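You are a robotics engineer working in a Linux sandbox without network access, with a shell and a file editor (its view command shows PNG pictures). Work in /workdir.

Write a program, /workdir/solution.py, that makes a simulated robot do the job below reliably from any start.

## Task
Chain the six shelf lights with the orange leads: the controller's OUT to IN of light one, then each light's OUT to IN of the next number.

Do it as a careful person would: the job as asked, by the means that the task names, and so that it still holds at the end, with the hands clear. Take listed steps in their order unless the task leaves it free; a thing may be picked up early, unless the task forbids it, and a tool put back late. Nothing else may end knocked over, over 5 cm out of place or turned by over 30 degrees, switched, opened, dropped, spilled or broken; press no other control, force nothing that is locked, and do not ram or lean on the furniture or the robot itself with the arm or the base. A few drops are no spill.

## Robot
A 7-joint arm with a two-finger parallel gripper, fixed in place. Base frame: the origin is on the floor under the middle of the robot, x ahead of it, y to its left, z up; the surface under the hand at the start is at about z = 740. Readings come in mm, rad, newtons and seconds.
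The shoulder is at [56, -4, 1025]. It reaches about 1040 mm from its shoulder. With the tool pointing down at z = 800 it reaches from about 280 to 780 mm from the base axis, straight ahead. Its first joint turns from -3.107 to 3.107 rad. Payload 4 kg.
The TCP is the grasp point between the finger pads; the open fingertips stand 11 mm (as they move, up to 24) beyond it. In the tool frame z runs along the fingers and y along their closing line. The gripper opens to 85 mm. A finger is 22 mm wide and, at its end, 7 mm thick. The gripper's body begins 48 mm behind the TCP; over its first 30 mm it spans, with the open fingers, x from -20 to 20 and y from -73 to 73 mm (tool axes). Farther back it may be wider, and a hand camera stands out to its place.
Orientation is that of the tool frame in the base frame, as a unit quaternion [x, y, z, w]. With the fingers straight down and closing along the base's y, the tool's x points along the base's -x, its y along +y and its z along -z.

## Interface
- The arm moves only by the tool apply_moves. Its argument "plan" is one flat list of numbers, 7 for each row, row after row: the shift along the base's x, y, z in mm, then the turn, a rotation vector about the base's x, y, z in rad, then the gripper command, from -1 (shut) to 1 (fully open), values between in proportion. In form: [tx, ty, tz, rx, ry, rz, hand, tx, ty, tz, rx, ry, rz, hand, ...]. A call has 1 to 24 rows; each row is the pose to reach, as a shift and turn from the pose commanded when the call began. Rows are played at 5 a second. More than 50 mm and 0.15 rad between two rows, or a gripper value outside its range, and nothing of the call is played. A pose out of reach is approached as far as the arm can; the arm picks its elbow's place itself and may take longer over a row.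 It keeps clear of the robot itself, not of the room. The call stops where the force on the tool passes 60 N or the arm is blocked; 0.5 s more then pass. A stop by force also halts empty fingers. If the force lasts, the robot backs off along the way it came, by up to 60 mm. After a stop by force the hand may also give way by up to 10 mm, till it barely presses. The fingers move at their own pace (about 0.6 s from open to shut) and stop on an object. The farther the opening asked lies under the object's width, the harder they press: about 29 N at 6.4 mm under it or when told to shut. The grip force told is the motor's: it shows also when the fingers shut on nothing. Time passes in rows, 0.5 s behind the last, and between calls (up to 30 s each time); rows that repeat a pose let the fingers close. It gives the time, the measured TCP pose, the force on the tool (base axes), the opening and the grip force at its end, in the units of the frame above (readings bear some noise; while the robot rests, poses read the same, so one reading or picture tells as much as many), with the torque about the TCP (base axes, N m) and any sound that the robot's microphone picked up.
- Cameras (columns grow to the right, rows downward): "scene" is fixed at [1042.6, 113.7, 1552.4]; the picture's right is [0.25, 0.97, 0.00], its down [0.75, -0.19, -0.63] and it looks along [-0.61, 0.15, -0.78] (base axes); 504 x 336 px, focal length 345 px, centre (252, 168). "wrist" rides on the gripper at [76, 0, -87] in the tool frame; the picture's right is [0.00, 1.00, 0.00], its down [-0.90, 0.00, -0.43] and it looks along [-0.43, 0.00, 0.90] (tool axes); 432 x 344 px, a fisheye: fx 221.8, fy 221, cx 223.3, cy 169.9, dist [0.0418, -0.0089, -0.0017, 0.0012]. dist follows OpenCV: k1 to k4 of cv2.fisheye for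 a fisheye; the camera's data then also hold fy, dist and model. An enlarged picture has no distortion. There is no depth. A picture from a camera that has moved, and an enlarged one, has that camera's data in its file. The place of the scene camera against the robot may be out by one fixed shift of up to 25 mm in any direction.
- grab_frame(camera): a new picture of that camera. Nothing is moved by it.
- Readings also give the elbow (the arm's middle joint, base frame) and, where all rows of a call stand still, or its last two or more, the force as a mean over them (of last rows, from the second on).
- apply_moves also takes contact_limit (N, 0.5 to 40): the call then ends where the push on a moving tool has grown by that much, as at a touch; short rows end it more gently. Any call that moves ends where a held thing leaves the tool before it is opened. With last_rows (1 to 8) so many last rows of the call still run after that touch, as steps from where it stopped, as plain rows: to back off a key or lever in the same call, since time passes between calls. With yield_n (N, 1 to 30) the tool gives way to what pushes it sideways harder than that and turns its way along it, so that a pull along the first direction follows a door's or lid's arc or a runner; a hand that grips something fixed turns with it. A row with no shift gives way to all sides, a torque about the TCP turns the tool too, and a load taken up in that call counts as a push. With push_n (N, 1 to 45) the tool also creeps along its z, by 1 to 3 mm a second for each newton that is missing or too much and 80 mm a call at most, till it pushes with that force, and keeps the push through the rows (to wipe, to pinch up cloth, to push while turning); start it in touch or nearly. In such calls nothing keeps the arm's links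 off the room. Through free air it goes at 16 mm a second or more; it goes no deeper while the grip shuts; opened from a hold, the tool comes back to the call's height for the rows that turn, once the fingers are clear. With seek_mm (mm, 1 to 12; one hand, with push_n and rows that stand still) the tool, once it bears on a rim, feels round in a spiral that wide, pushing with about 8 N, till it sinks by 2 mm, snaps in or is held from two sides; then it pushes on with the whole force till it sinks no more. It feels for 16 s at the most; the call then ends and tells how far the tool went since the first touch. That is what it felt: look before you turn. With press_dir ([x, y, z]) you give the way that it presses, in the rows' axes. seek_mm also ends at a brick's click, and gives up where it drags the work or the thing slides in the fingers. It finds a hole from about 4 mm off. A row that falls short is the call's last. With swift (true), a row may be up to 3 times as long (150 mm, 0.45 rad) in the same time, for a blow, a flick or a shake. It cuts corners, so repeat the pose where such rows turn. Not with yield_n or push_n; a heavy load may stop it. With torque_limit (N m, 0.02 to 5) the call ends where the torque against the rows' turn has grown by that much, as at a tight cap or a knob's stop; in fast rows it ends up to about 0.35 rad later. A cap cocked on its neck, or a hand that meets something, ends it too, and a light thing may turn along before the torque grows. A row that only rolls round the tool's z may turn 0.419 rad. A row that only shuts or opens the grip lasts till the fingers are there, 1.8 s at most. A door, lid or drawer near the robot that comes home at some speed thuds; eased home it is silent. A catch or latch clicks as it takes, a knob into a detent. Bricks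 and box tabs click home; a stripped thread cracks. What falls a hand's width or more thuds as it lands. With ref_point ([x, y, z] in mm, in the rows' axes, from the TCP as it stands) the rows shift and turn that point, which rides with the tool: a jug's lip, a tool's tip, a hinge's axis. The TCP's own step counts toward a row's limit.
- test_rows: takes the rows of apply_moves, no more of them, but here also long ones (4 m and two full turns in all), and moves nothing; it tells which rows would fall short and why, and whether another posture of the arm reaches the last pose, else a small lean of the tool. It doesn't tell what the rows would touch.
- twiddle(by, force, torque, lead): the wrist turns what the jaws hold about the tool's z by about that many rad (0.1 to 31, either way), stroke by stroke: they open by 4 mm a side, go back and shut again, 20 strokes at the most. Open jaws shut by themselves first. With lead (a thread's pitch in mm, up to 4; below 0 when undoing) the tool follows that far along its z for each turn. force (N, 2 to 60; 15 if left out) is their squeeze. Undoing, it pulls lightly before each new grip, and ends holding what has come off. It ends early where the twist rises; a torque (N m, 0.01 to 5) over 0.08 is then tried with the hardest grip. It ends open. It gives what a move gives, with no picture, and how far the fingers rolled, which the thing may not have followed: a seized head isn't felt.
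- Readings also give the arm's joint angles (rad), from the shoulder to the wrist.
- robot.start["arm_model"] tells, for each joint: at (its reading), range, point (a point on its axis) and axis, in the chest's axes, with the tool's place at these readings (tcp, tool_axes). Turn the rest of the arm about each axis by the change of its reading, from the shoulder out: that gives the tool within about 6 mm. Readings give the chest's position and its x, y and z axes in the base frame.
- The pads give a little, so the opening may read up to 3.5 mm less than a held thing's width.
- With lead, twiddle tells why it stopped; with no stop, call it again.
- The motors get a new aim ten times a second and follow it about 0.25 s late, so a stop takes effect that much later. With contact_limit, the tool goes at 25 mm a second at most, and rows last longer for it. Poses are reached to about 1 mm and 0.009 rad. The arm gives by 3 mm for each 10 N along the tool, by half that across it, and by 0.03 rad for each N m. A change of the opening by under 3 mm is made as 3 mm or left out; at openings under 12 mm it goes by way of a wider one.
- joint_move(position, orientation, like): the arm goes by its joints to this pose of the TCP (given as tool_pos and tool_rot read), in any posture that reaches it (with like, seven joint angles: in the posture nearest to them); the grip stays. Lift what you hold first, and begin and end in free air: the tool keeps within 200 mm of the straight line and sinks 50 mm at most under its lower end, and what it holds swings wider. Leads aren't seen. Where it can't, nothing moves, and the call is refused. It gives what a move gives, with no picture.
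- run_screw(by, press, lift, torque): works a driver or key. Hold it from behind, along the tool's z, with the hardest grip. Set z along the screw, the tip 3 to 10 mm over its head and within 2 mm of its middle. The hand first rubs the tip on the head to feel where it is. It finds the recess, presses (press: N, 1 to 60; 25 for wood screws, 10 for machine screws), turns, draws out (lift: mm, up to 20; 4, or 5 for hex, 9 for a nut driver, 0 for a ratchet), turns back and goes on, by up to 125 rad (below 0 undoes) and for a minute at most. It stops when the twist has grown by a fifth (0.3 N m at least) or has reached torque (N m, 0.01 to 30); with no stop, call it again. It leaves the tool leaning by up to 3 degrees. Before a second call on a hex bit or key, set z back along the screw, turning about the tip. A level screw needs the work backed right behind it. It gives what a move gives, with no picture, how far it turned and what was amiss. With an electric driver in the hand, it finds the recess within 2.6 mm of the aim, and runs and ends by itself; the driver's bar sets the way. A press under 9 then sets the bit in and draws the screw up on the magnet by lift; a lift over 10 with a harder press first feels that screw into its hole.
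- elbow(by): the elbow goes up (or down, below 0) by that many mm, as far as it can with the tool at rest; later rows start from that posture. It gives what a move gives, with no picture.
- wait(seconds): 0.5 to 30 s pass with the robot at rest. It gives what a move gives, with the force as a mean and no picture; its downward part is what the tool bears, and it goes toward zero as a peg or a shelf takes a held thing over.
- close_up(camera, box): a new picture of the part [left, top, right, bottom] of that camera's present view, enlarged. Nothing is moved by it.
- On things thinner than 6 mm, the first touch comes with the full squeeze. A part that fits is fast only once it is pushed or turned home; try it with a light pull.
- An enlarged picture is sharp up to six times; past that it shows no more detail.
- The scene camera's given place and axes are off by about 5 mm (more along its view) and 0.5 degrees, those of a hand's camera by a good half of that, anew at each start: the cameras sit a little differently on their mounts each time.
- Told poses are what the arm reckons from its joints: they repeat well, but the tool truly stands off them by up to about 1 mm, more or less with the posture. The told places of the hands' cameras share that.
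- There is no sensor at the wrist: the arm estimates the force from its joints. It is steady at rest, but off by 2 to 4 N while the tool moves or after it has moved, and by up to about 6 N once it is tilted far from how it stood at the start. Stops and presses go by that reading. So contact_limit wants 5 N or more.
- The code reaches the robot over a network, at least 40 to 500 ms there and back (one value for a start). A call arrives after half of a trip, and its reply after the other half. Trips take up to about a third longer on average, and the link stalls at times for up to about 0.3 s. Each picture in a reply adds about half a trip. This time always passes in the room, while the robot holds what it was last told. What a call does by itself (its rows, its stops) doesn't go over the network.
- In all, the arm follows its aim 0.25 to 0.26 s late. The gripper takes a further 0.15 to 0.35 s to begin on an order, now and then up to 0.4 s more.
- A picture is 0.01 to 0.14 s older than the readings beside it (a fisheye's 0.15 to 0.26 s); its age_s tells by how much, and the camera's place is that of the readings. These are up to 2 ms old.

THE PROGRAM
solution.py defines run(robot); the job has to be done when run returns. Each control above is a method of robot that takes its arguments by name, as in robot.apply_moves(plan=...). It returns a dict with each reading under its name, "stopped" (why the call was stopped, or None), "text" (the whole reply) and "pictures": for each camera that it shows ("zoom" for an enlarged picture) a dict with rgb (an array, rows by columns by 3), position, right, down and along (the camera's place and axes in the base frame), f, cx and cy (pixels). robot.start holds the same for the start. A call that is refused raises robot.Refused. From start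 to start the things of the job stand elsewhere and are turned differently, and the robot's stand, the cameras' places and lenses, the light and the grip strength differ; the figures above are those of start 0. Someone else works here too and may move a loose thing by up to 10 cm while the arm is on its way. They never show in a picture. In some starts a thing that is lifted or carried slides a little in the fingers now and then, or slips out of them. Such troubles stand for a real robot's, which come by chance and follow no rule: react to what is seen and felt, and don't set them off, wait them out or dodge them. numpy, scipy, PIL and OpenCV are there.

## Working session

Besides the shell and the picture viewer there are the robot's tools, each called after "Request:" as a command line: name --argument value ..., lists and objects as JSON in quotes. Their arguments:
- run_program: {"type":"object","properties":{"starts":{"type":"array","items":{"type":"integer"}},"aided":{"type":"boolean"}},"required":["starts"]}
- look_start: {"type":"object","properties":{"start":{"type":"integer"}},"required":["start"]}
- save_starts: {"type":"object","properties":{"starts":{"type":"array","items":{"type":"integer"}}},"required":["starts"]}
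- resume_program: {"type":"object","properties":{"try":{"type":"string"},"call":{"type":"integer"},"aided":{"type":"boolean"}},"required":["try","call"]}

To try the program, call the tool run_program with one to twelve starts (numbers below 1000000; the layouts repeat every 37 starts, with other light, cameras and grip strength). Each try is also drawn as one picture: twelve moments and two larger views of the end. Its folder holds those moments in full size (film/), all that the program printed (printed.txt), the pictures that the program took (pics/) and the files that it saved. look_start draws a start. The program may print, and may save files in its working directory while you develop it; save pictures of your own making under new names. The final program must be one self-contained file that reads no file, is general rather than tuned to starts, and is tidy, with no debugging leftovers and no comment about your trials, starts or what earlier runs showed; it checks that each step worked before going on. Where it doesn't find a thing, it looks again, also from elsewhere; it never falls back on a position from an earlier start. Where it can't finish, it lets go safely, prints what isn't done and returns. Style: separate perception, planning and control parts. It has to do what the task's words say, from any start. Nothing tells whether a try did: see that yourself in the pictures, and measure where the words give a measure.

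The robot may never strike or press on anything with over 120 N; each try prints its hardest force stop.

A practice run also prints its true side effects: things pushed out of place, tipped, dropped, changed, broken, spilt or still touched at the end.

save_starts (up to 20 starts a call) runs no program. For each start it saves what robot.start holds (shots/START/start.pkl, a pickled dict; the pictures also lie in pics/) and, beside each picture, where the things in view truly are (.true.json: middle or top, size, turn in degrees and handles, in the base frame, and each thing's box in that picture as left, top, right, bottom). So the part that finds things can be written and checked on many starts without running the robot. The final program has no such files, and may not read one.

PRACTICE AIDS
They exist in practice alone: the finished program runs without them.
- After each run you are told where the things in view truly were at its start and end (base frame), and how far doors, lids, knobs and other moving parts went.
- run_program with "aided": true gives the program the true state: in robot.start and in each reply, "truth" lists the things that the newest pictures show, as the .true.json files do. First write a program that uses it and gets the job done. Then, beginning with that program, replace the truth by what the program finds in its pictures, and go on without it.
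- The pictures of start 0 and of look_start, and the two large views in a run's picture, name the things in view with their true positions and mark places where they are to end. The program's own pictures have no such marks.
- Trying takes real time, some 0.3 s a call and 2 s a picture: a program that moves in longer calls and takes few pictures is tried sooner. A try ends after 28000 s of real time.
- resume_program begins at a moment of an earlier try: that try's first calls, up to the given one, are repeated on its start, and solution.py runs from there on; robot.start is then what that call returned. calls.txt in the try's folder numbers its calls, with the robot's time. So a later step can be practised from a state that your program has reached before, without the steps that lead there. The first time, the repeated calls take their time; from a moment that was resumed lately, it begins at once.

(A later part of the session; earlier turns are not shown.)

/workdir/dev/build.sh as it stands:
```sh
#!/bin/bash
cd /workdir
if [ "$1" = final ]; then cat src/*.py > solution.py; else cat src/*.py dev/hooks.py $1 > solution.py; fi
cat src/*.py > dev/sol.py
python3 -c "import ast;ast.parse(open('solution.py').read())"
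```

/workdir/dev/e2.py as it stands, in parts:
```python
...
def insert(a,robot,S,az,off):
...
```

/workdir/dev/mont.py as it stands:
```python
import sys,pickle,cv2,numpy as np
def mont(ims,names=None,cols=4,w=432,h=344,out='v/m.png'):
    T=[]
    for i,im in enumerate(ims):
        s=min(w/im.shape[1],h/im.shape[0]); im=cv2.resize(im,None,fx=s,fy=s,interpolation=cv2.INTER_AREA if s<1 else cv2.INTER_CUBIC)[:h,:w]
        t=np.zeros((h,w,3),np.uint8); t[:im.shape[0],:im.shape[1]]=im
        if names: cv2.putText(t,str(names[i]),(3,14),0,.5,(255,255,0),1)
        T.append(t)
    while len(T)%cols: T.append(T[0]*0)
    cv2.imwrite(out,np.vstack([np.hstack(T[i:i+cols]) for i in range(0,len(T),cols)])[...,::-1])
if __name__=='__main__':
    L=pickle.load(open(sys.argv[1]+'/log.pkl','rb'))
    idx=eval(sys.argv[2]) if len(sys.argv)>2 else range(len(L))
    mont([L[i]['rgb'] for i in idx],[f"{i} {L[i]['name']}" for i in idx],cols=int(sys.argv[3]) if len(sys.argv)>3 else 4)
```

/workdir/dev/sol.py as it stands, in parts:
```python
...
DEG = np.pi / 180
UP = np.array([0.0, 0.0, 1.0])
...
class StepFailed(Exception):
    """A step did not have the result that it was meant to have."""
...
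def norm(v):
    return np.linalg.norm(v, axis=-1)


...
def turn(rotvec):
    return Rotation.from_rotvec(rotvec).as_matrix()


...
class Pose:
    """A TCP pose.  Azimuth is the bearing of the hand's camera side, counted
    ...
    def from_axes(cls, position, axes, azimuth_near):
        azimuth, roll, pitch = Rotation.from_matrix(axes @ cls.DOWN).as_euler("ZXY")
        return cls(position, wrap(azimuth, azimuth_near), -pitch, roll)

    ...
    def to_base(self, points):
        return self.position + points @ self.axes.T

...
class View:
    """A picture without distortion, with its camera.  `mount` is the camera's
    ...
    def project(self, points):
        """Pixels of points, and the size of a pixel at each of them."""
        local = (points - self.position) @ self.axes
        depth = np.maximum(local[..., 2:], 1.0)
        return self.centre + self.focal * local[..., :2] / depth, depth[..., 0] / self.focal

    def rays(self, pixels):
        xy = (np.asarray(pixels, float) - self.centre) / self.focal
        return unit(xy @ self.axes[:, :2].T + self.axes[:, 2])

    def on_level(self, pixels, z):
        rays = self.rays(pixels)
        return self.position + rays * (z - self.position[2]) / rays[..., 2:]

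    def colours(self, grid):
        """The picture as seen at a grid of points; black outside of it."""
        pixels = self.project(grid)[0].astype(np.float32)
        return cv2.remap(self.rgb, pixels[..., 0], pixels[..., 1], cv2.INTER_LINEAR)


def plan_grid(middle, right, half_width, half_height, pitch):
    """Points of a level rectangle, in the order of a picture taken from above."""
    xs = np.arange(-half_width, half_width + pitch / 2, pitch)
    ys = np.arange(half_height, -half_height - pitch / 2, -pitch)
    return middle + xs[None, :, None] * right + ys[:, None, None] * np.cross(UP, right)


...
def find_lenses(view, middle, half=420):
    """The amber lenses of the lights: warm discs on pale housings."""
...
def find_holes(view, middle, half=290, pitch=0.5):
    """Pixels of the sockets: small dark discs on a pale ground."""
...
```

View /workdir/v/m.png

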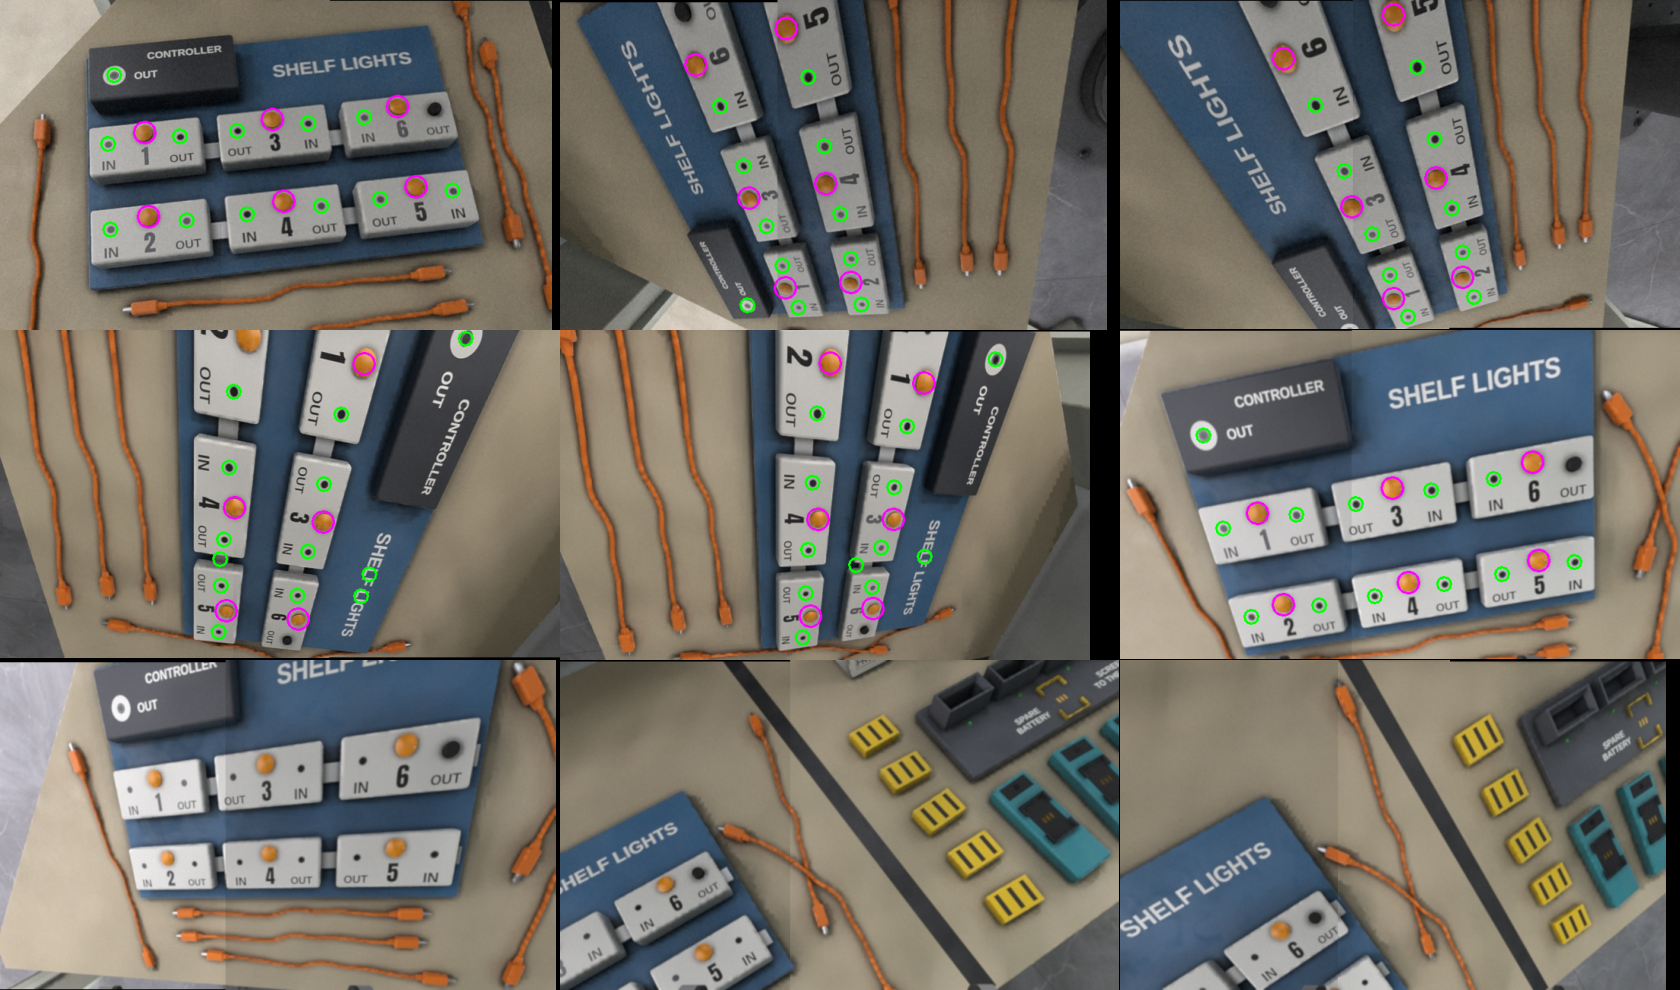

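```bash
cd /workdir; cat >> src/30_board.py <<'E'
def clusters(points, reach):
    """Index lists of points that lie together."""
    groups = []
    for i, point in enumerate(points):
        group = next((g for g in groups if norm(points[g].mean(axis=0) - point) < reach), None)
        if group is None:
            groups.append([i])
        else:
            group.append(i)
    return groups


def calibrate(pictures, middle):
    """Fit the hand camera's mount and the sockets' places to several views of the board."""
    views = [View(p) for p in pictures]
    sightings = [(k, pixel) for k, view in enumerate(views) for pixel in find_holes(view, middle)]
    places = np.array([views[k].on_level(pixel, middle[2]) for k, pixel in sightings])
    groups = [g for g in clusters(places, 13) if len(g) >= 2]
    if len(groups) < 8:
        raise StepFailed("too few sockets are in view")
    seen = [(n, *sightings[i]) for n, group in enumerate(groups) for i in group]
    hole = np.array([n for n, _, _ in seen])
    eyes, axes = np.array([views[k].position for _, k, _ in seen]), np.array([views[k].axes for _, k, _ in seen])
    local_rays = np.array([views[k].rays(pixel) @ views[k].axes for _, k, pixel in seen])

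    def holes_of(x):
        return np.column_stack([x[7:].reshape(-1, 2), np.full(len(groups), x[6])])

    def misses(x):
        return np.cross(holes_of(x)[hole] - eyes - axes @ x[:3], np.einsum("nij,nj->ni", axes @ turn(x[3:6]), local_rays))

    guess = np.r_[np.zeros(6), middle[2], np.ravel([places[g].mean(axis=0)[:2] for g in groups])]
    trusted = np.ones(len(seen), bool)
    for _ in range(2):
        guess = least_squares(lambda x: np.r_[misses(x)[trusted].ravel(), x[:3] * 0.15, x[3:6] * 90], guess,
                              loss="soft_l1", f_scale=0.5, x_scale="jac").x
        trusted = norm(misses(guess)) < 1.3
    support = np.bincount(hole[trusted], minlength=len(groups))
    return guess[:6], holes_of(guess)[support >= 2]


def ink(views, middle, right, half_width, half_height):
    """The print on a level patch, from 0 (ground) to 1, averaged over the views that show it."""
    grid = plan_grid(middle, right, half_width, half_height, 0.5)
    patches = []
    for view in views:
        grey = view.colours(grid).mean(axis=2)
        darkest, ground = np.percentile(grey, [3, 70])
        if grey.min() > 3 and darkest < 0.9 * ground:
            patches.append((view.project(middle)[1], np.clip((ground - grey) / (ground - darkest), 0, 1)))
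    if not patches:
        raise StepFailed("a label cannot be read")
    return np.mean([patch for _, patch in sorted(patches, key=lambda p: p[0])[:3]], axis=0)


def glyph(patch):
    """A patch's biggest mark, cut out at the size of the digit patterns."""
    labels, count = ndimage.label(patch > 0.45)
    rows, columns = ndimage.find_objects(labels)[np.bincount(labels.ravel())[1:].argmax()]
    height = rows.stop - rows.start
    middle = ((columns.start + columns.stop - 1) / 2, (rows.start + rows.stop - 1) / 2)
    cut = cv2.getRectSubPix(patch.astype(np.float32), (round(height * 7 / 11), height), middle)
    return cv2.resize(cut, (7, 11), interpolation=cv2.INTER_AREA)


E
dev/build.sh
cat > dev/t5.py <<'E'
import sys,pickle,json,time; sys.path.insert(0,'dev')
from sol import *
from mont import mont
np.set_printoptions(precision=2,suppress=True,linewidth=200)
I=[];G={k:[] for k in range(1,7)}
for i in (0,1,2,3,7,10,11):
    o=pickle.load(open(f'runs/010_start{i}/out.pkl','rb'))
    t0=time.time(); m,H=calibrate(o['cal'],o['mid']); 
    V=[View(p,m) for p in o['cal']]
    L=np.array([l for v in V for l in find_lenses(v,np.r_[o['mid'][:2],H[0,2]+2])]); L=np.array([L[g].mean(0) for g in clusters(L,12)])
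    u=np.linalg.svd(L-L.mean(0))[2][0]; u*=np.sign(u[0]); w=np.cross(UP,u)
    L=sorted(L,key=lambda l:(l-L.mean(0))@(u+10*w)); O=L[0]-u*36
    # fingers
    v=View(o['fingers'],m); p,R,gap=o['fpose']; P=Pose.from_axes(p,R,0)
    g=np.stack(np.meshgrid([11.],np.arange(-56,56,.1),np.arange(20,-6,-.1),indexing='ij'),-1)[0].transpose(1,0,2)
    im=v.colours(P.to_base(g)); I.append(im.astype(np.uint8))
    col=lambda a,b: 20-.1*(np.abs(np.diff(cv2.GaussianBlur(im[:,a:b].mean(1),(1,9),2),axis=0)).sum(1)[30:150].argmax()+30.5)
    row=np.abs(np.diff(cv2.GaussianBlur(im[110:150].mean(0),(1,9),2),axis=0)).sum(1)
    print(i,m[:3],m[3:]/DEG,len(H),round(H[0,2],2),round(time.time()-t0,1),'tip',round(col(75,110),1),round(col(1010,1045),1),'y',round(row[20:90].argmax()*.1-54+.05,1),round(row[1030:1100].argmax()*.1+47.05,1),gap)
    print('   ',sorted([(round((h-O)@u),round((h-O)@w)) for h in H],key=lambda a:(a[1]>40,a[0])),[(round((h-O)@u),round((h-O)@w)) for h in L])
    for l,n in zip(L,(2,4,5,1,3,6)):
        l=l-UP*2; G[n].append(glyph(ink(V,l-w*25,u,12,13)))
    if i==11:
        big=V[2].colours(plan_grid(O-UP*2+u*170+w*70,u,230,160,.5)).astype(np.uint8); pickle.dump((O,u,w,m),open('v/b11.pkl','wb'))
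for r in range(11): print('    "'+' '.join(''.join(str(int(min(9,x*10))) for x in np.mean(G[n],0)[r]) for n in G)+'",')
g=np.vstack([np.hstack([np.pad(x,1) for x in G[n]]) for n in G]); g=cv2.resize((g*255).astype(np.uint8),(400,big.shape[0]),interpolation=0)
cv2.imwrite('v/m.png',np.hstack([big[...,::-1],np.dstack([g]*3),cv2.resize(np.vstack(I),(400,big.shape[0]))[...,::-1]]))
E
python3 dev/t5.py
```

```text
0 [ 2.02 -0.71 -0.11] [0.14 0.28 0.1 ] 12 776.08 2.7 tip 7.5 7.8 y -49.2 49.2 85.3
    [(-1, -8), (71, -8), (129, -8), (201, -8), (258, -8), (330, -8), (-1, 82), (7, 162), (71, 82), (129, 82), (201, 82), (259, 82)] [(36, 0), (165, 0), (294, 0), (36, 90), (165, 90), (294, 89)]
1 [-2.41 -1.93  0.09] [-0.03 -0.04  0.28] 12 776.39 3.5 tip 8.8 9.1 y -49.1 49.4 85.1
    [(-1, -7), (71, -7), (129, -8), (200, -8), (258, -8), (330, -8), (-1, 82), (7, 162), (71, 82), (129, 82), (200, 82), (258, 82)] [(36, 0), (165, 0), (294, 0), (36, 90), (165, 90), (294, 89)]
2 [ 2.38 -2.17 -0.3 ] [ 0.09 -0.14 -0.05] 12 776.41 2.9 tip 9.1 9.6 y -50.2 49.6 85.1
    [(-1, -8), (71, -8), (129, -8), (202, -8), (260, -8), (332, -8), (-1, 83), (7, 163), (71, 83), (130, 83), (202, 83), (260, 82)] [(36, 0), (166, 0), (296, 0), (36, 90), (166, 90), (296, 90)]
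3 [ 1.47 -0.92 -0.62] [ 0.21 -0.    0.04] 12 777.83 2.7 tip 6.4 9.5 y -53.6 49.2 85.3
    [(-1, -8), (71, -8), (129, -8), (201, -8), (259, -8), (331, -8), (-1, 83), (7, 163), (71, 83), (129, 82), (201, 82), (260, 82)] [(36, 0), (166, 0), (295, 0), (36, 90), (166, 90), (295, 90)]
7 [ 0.42 -0.95  2.31] [-0.02 -0.05 -0.11] 12 776.74 2.9 tip 17.0 11.4 y -49.4 48.8 85.1
    [(-1, -7), (71, -8), (128, -8), (200, -8), (257, -8), (329, -8), (-1, 82), (7, 161), (71, 82), (128, 82), (200, 82), (257, 82)] [(36, 0), (164, 0), (293, 0), (36, 89), (165, 89), (293, 89)]
10 [ 2.84  1.17 -0.12] [-0.05  0.21 -0.09] 12 776.86 3.0 tip 7.6 8.0 y -50.2 49.3 85.1
    [(-1, -8), (71, -8), (129, -8), (201, -8), (260, -8), (332, -8), (-1, 83), (7, 163), (71, 83), (129, 82), (202, 82), (260, 82)] [(36, 0), (166, 0), (295, 0), (37, 90), (166, 90), (296, 90)]
11 [ 0.38  3.39 -2.21] [0.23 0.07 0.03] 12 776.55 3.0 tip 10.6 7.8 y -48.8 49.0 85.1
    [(-1, -8), (71, -8), (129, -8), (201, -8), (259, -8), (331, -8), (-1, 82), (7, 162), (71, 82), (129, 82), (201, 82), (259, 82)] [(36, 0), (165, 0), (294, 0), (36, 90), (166, 90), (295, 90)]
    "0015820 0378730 0378730 0047760 1688861 0278730",
    "0179930 1898981 1798981 0069970 1898861 0798981",
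    "0279930 2982893 1872793 0188970 1872110 1981682",
    "0018930 3971793 0112792 0385970 1886630 2981120",
    "0008930 0222982 0007971 0583970 1898971 2985630",
    "0008930 0005960 0006971 0762970 1542792 2998981",
    "0008930 0039710 0111892 2852970 0110793 2982893",
    "0008930 0288200 2861793 3965982 2751793 2981793",
    "0008930 0795110 2972792 4999994 3972782 2982892",
    "0008930 2999882 1798971 1224981 2898971 0798981",
    "0006820 2788872 0378730 0002760 0378730 0278730",
```

View /workdir/v/m.png

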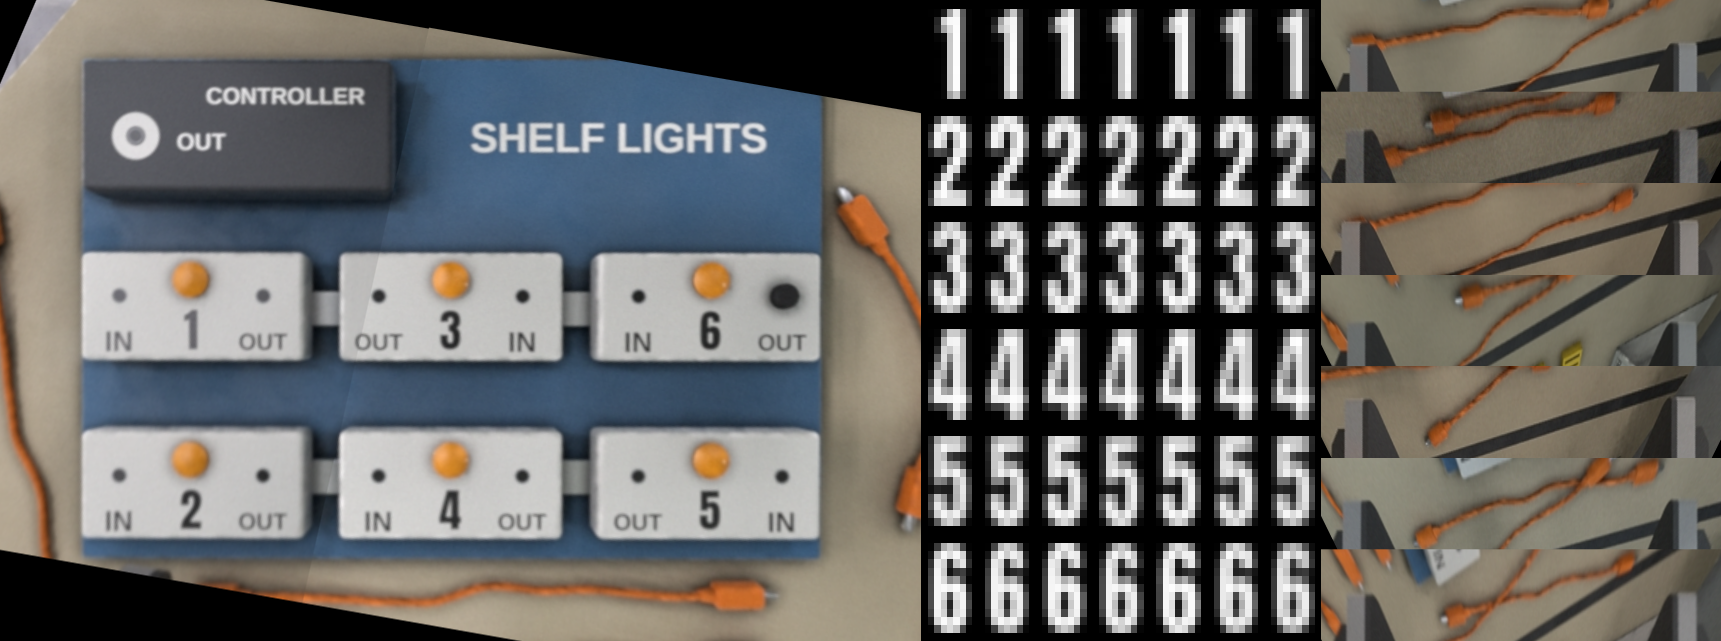

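```bash
cd /workdir && ls -la . src dev && cat dev/build.sh && cat src/10_base.py src/20_view.py
```

```text
.:
total 64
drwxr-xr-x  9 agent agent  4096 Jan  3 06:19 .
drwxr-xr-x 22 root  root   4096 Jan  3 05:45 ..
drwxr-xr-x  2 agent agent  4096 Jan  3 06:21 dev
drwxr-xr-x  2 agent agent  4096 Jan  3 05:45 pics
drwxr-xr-x 30 agent agent  4096 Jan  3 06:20 runs
drwxr-xr-x 14 agent agent  4096 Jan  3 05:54 shots
-rw-r--r--  1 agent agent 24061 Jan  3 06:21 solution.py
drwxr-xr-x  2 agent agent  4096 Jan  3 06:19 src
drwxr-xr-x  3 agent agent  4096 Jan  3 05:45 start0
drwxr-xr-x  2 agent agent  4096 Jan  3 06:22 v

dev:
total 92
drwxr-xr-x 2 agent agent  4096 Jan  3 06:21 .
drwxr-xr-x 9 agent agent  4096 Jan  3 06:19 ..
-rwxr-xr-x 1 agent agent   218 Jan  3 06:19 build.sh
-rw-r--r-- 1 agent agent  1515 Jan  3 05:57 e1.py
-rw-r--r-- 1 agent agent  1298 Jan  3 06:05 e2.py
-rw-r--r-- 1 agent agent   808 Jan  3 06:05 e3.py
-rw-r--r-- 1 agent agent  1222 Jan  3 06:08 e4.py
-rw-r--r-- 1 agent agent  1160 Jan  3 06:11 e5.py
-rw-r--r-- 1 agent agent   613 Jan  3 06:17 e6.py
-rw-r--r-- 1 agent agent  1146 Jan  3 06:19 e7.py
-rw-r--r-- 1 agent agent     0 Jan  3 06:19 hooks.py
-rw-r--r-- 1 agent agent  3820 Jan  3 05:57 lib0.py
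-rw-r--r-- 1 agent agent   839 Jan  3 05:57 mont.py
-rw-r--r-- 1 agent agent 24061 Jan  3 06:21 sol.py
-rw-r--r-- 1 agent agent  1231 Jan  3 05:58 t1.py
-rw-r--r-- 1 agent agent  1570 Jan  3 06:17 t2.py
-rw-r--r-- 1 agent agent   582 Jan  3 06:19 t3.py
-rw-r--r-- 1 agent agent   610 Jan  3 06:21 t4.py
-rw-r--r-- 1 agent agent  2098 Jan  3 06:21 t5.py

src:
total 40
drwxr-xr-x 2 agent agent 4096 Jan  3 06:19 .
drwxr-xr-x 9 agent agent 4096 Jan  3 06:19 ..
-rw-r--r-- 1 agent agent 5382 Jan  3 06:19 10_base.py
-rw-r--r-- 1 agent agent 3578 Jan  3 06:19 20_view.py
-rw-r--r-- 1 agent agent 6943 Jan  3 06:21 30_board.py
-rw-r--r-- 1 agent agent 2173 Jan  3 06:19 50_reach.py
-rw-r--r-- 1 agent agent 5985 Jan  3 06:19 60_arm.py
#!/bin/bash
cd /workdir
if [ "$1" = final ]; then cat src/*.py > solution.py; else cat src/*.py dev/hooks.py $1 > solution.py; fi
cat src/*.py > dev/sol.py
python3 -c "import ast;ast.parse(open('solution.py').read())"
"""Chain six shelf lights with the orange leads.

Perception reads the board and rebuilds plugs and cords in space from several
hand-camera views.  Planning chooses leads, grips and the lean of the hand.
Control moves the arm, seats the plugs and checks every step.

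A plug is held slantwise, its pin toward the camera side of the hand, so that
it can be taken from the table and pushed down into a socket with one grip.
Lengths are in mm, angles in rad, places in the base frame.
"""
import itertools
from dataclasses import dataclass, field

import cv2
import numpy as np
from scipy import ndimage
from scipy.optimize import least_squares, linear_sum_assignment
from scipy.spatial import cKDTree
from scipy.spatial.transform import Rotation

DEG = np.pi / 180
UP = np.array([0.0, 0.0, 1.0])

# The robot.
SURFACE_GUESS = 740.0
SHOULDER = np.array([60.0, 0.0, 1025.0])
UPPER_ARM, FOREARM, WRIST_TO_TCP = 421.0, 314.0, 310.0
WRIST_BEND_LIMIT = 2.0
FULL_GAP = 85.0
FINGERTIP, FINGER_HALF_WIDTH = 24.0, 11.0
CAMERA_AT = np.array([76.0, 0.0, -87.0])
CAMERA_PITCH = np.arcsin(0.43)

# A plug, along its axis from its middle, and its cord.
PIN_TIP, BODY_FRONT, BODY_REAR, TAIL_END = 22.0, 12.0, -14.0, -22.0
BODY_HALF, BODY_ROUNDING, PIN_RADIUS = 6.0, 1.8, 2.6
TAIL_RADII = (4.2, 3.2)
CORD_RADIUS, CORD_LENGTH = 2.0, 252.0
PIN_LENGTH = PIN_TIP - BODY_FRONT

# The board.
TOP_HEIGHT, PLATE_HEIGHT = 36.5, 11.0
LENS_DIAMETER, SOCKET_SPACING = 18.0, 72.0


class StepFailed(Exception):
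    """A step did not have the result that it was meant to have."""


# --------------------------------------------------------------------------
# Geometry
# --------------------------------------------------------------------------

def norm(v):
    return np.linalg.norm(v, axis=-1)


def unit(v):
    v = np.asarray(v, float)
    return v / np.maximum(norm(v), 1e-9)[..., None]


def level(v):
    return np.asarray(v, float) * [1, 1, 0]


def heading(angle):
    return np.array([np.cos(angle), np.sin(angle), 0.0])


def bearing(v):
    return float(np.arctan2(v[1], v[0]))


def outward(point):
    """The bearing of a point as seen from the shoulder."""
    return bearing(point - SHOULDER)


def wrap(angle, around=0.0):
    return around + (angle - around + np.pi) % (2 * np.pi) - np.pi


def turn(rotvec):
    return Rotation.from_rotvec(rotvec).as_matrix()


def box_distance(offset, half):
    """Signed distance of points from a box, given their offset from its middle."""
    q = np.abs(offset) - half
    return norm(np.maximum(q, 0)) + np.minimum(q.max(axis=-1), 0)


def nearest_distance(points, cloud):
    if len(cloud) == 0:
        return np.full(np.shape(points)[:-1], np.inf)
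    return cKDTree(cloud).query(points)[0]


class Pose:
    """A TCP pose.  Azimuth is the bearing of the hand's camera side, counted
    on without wrapping; tilt swings the fingers toward it; roll, sideways."""

    DOWN = np.diag([1.0, -1.0, -1.0])

    def __init__(self, position, azimuth, tilt=0.0, roll=0.0):
        self.position = np.array(position, float)
        self.angles = np.array([azimuth, tilt, roll], float)
        self.azimuth, self.tilt, self.roll = self.angles
        self.axes = Rotation.from_euler("ZXY", [azimuth, roll, -tilt]).as_matrix() @ self.DOWN

    @classmethod
    def from_axes(cls, position, axes, azimuth_near):
        azimuth, roll, pitch = Rotation.from_matrix(axes @ cls.DOWN).as_euler("ZXY")
        return cls(position, wrap(azimuth, azimuth_near), -pitch, roll)

    @classmethod
    def placing(cls, tool_point, at, *angles):
        """The pose that brings a point of the tool frame to a given place."""
        return cls(at - cls(at, *angles).axes @ tool_point, *angles)

    def shifted(self, by):
        return Pose(self.position + by, *self.angles)

    def at_height(self, z):
        return self.shifted(UP * (z - self.position[2]))

    def toward(self, other, share):
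        return Pose(self.position + share * (other.position - self.position),
                    *(self.angles + share * (other.angles - self.angles)))

    def to_base(self, points):
        return self.position + points @ self.axes.T

    def to_tool(self, points):
        return (points - self.position) @ self.axes


def densify(poses, step, swing):
    """The poses after the first, filled in so that no step is longer than asked."""
    dense = []
    for a, b in zip(poses, poses[1:]):
        change = np.abs(b.angles - a.angles)
        angle = np.hypot(change[0] + 0.5 * change[1] * (abs(a.roll) + abs(b.roll)), norm(change[1:]))
        count = int(max(norm(b.position - a.position) / step, angle / swing)) + 1
        dense += [a.toward(b, (i + 1) / count) for i in range(count)]
    return dense


@dataclass
class Plug:
    """A plug's middle and axes; the third axis runs toward the pin."""
    centre: np.ndarray
    axes: np.ndarray
    misfit: float = 0.0

    @classmethod
    def along(cls, centre, direction, roll=0.0):
        direction = unit(direction)
        side = np.cross(UP, direction)
        side = turn(direction * roll) @ unit(side if norm(side) > 1e-3 else [0, 1, 0])
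        return cls(np.array(centre, float), np.column_stack([np.cross(side, direction), side, direction]))

    @property
    def direction(self):
        return self.axes[:, 2]

    def point(self, s):
        return self.centre + np.multiply.outer(s, self.direction)


# --------------------------------------------------------------------------
# Perception: pictures
# --------------------------------------------------------------------------

class View:
    """A picture without distortion, with its camera.  `mount` is the camera's
    true shift and turn against what the robot tells, in the camera's axes."""

    def __init__(self, picture, mount=(0,) * 6, white=(1, 1, 1)):
        self.picture = picture
        told = np.column_stack([picture["right"], picture["down"], picture["along"]])
        self.position = picture["position"] + told @ mount[:3]
        self.axes = told @ turn(mount[3:])
        self.focal = picture["f"]
        self.centre = np.array([picture["cx"], picture["cy"]]) - 0.5
        self.rgb = picture["rgb"].astype(np.float32) / np.float32(white)

    def project(self, points):
        """Pixels of points, and the size of a pixel at each of them."""
        local = (points - self.position) @ self.axes
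        depth = np.maximum(local[..., 2:], 1.0)
        return self.centre + self.focal * local[..., :2] / depth, depth[..., 0] / self.focal

    def rays(self, pixels):
        xy = (np.asarray(pixels, float) - self.centre) / self.focal
        return unit(xy @ self.axes[:, :2].T + self.axes[:, 2])

    def on_level(self, pixels, z):
        rays = self.rays(pixels)
        return self.position + rays * (z - self.position[2]) / rays[..., 2:]

    def colours(self, grid):
        """The picture as seen at a grid of points; black outside of it."""
        pixels = self.project(grid)[0].astype(np.float32)
        return cv2.remap(self.rgb, pixels[..., 0], pixels[..., 1], cv2.INTER_LINEAR)


def plan_grid(middle, right, half_width, half_height, pitch):
    """Points of a level rectangle, in the order of a picture taken from above."""
    xs = np.arange(-half_width, half_width + pitch / 2, pitch)
    ys = np.arange(half_height, -half_height - pitch / 2, -pitch)
    return middle + xs[None, :, None] * right + ys[:, None, None] * np.cross(UP, right)


def grid_point(grid, x, y):
    return grid[0, 0] + x * (grid[0, 1] - grid[0, 0]) + y * (grid[1, 0] - grid[0, 0])


def disc(diameter):
    size = int(diameter) | 1
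    return cv2.getStructuringElement(cv2.MORPH_ELLIPSE, (size, size))


def fisheye_pixels(camera, slopes):
    """Pixels of the plain hand-camera picture for rays given as (x/z, y/z)."""
    radius = np.maximum(norm(slopes), 1e-9)[..., None]
    angle = np.arctan(radius)
    bent = angle * (1 + sum(k * angle ** (2 * i + 2) for i, k in enumerate(camera["dist"])))
    return slopes * bent / radius * [camera["f"], camera["fy"]] + [camera["cx"], camera["cy"]]


def stitch(pictures):
    """Join enlarged pictures that were taken from one place into one."""
    if len(pictures) == 1:
        return pictures[0]
    focal = max(p["f"] for p in pictures)
    low = np.min([-np.array([p["cx"], p["cy"]]) / p["f"] for p in pictures], axis=0)
    high = np.max([(p["rgb"].shape[1::-1] - np.array([p["cx"], p["cy"]])) / p["f"] for p in pictures], axis=0)
    width, height = ((high - low) * focal).astype(int)
    cx, cy = -low * focal
    rgb = np.zeros((height, width, 3), np.uint8)
    for p in pictures:
        k = focal / p["f"]
        matrix = np.array([[k, 0, cx - 0.5 - k * (p["cx"] - 0.5)], [0, k, cy - 0.5 - k * (p["cy"] - 0.5)]])
        cv2.warpAffine(np.ascontiguousarray(p["rgb"], np.uint8), matrix, (int(width), int(height)),
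                       dst=rgb, borderMode=cv2.BORDER_TRANSPARENT)
    return {**pictures[0], "rgb": rgb, "f": focal, "cx": cx, "cy": cy}
```

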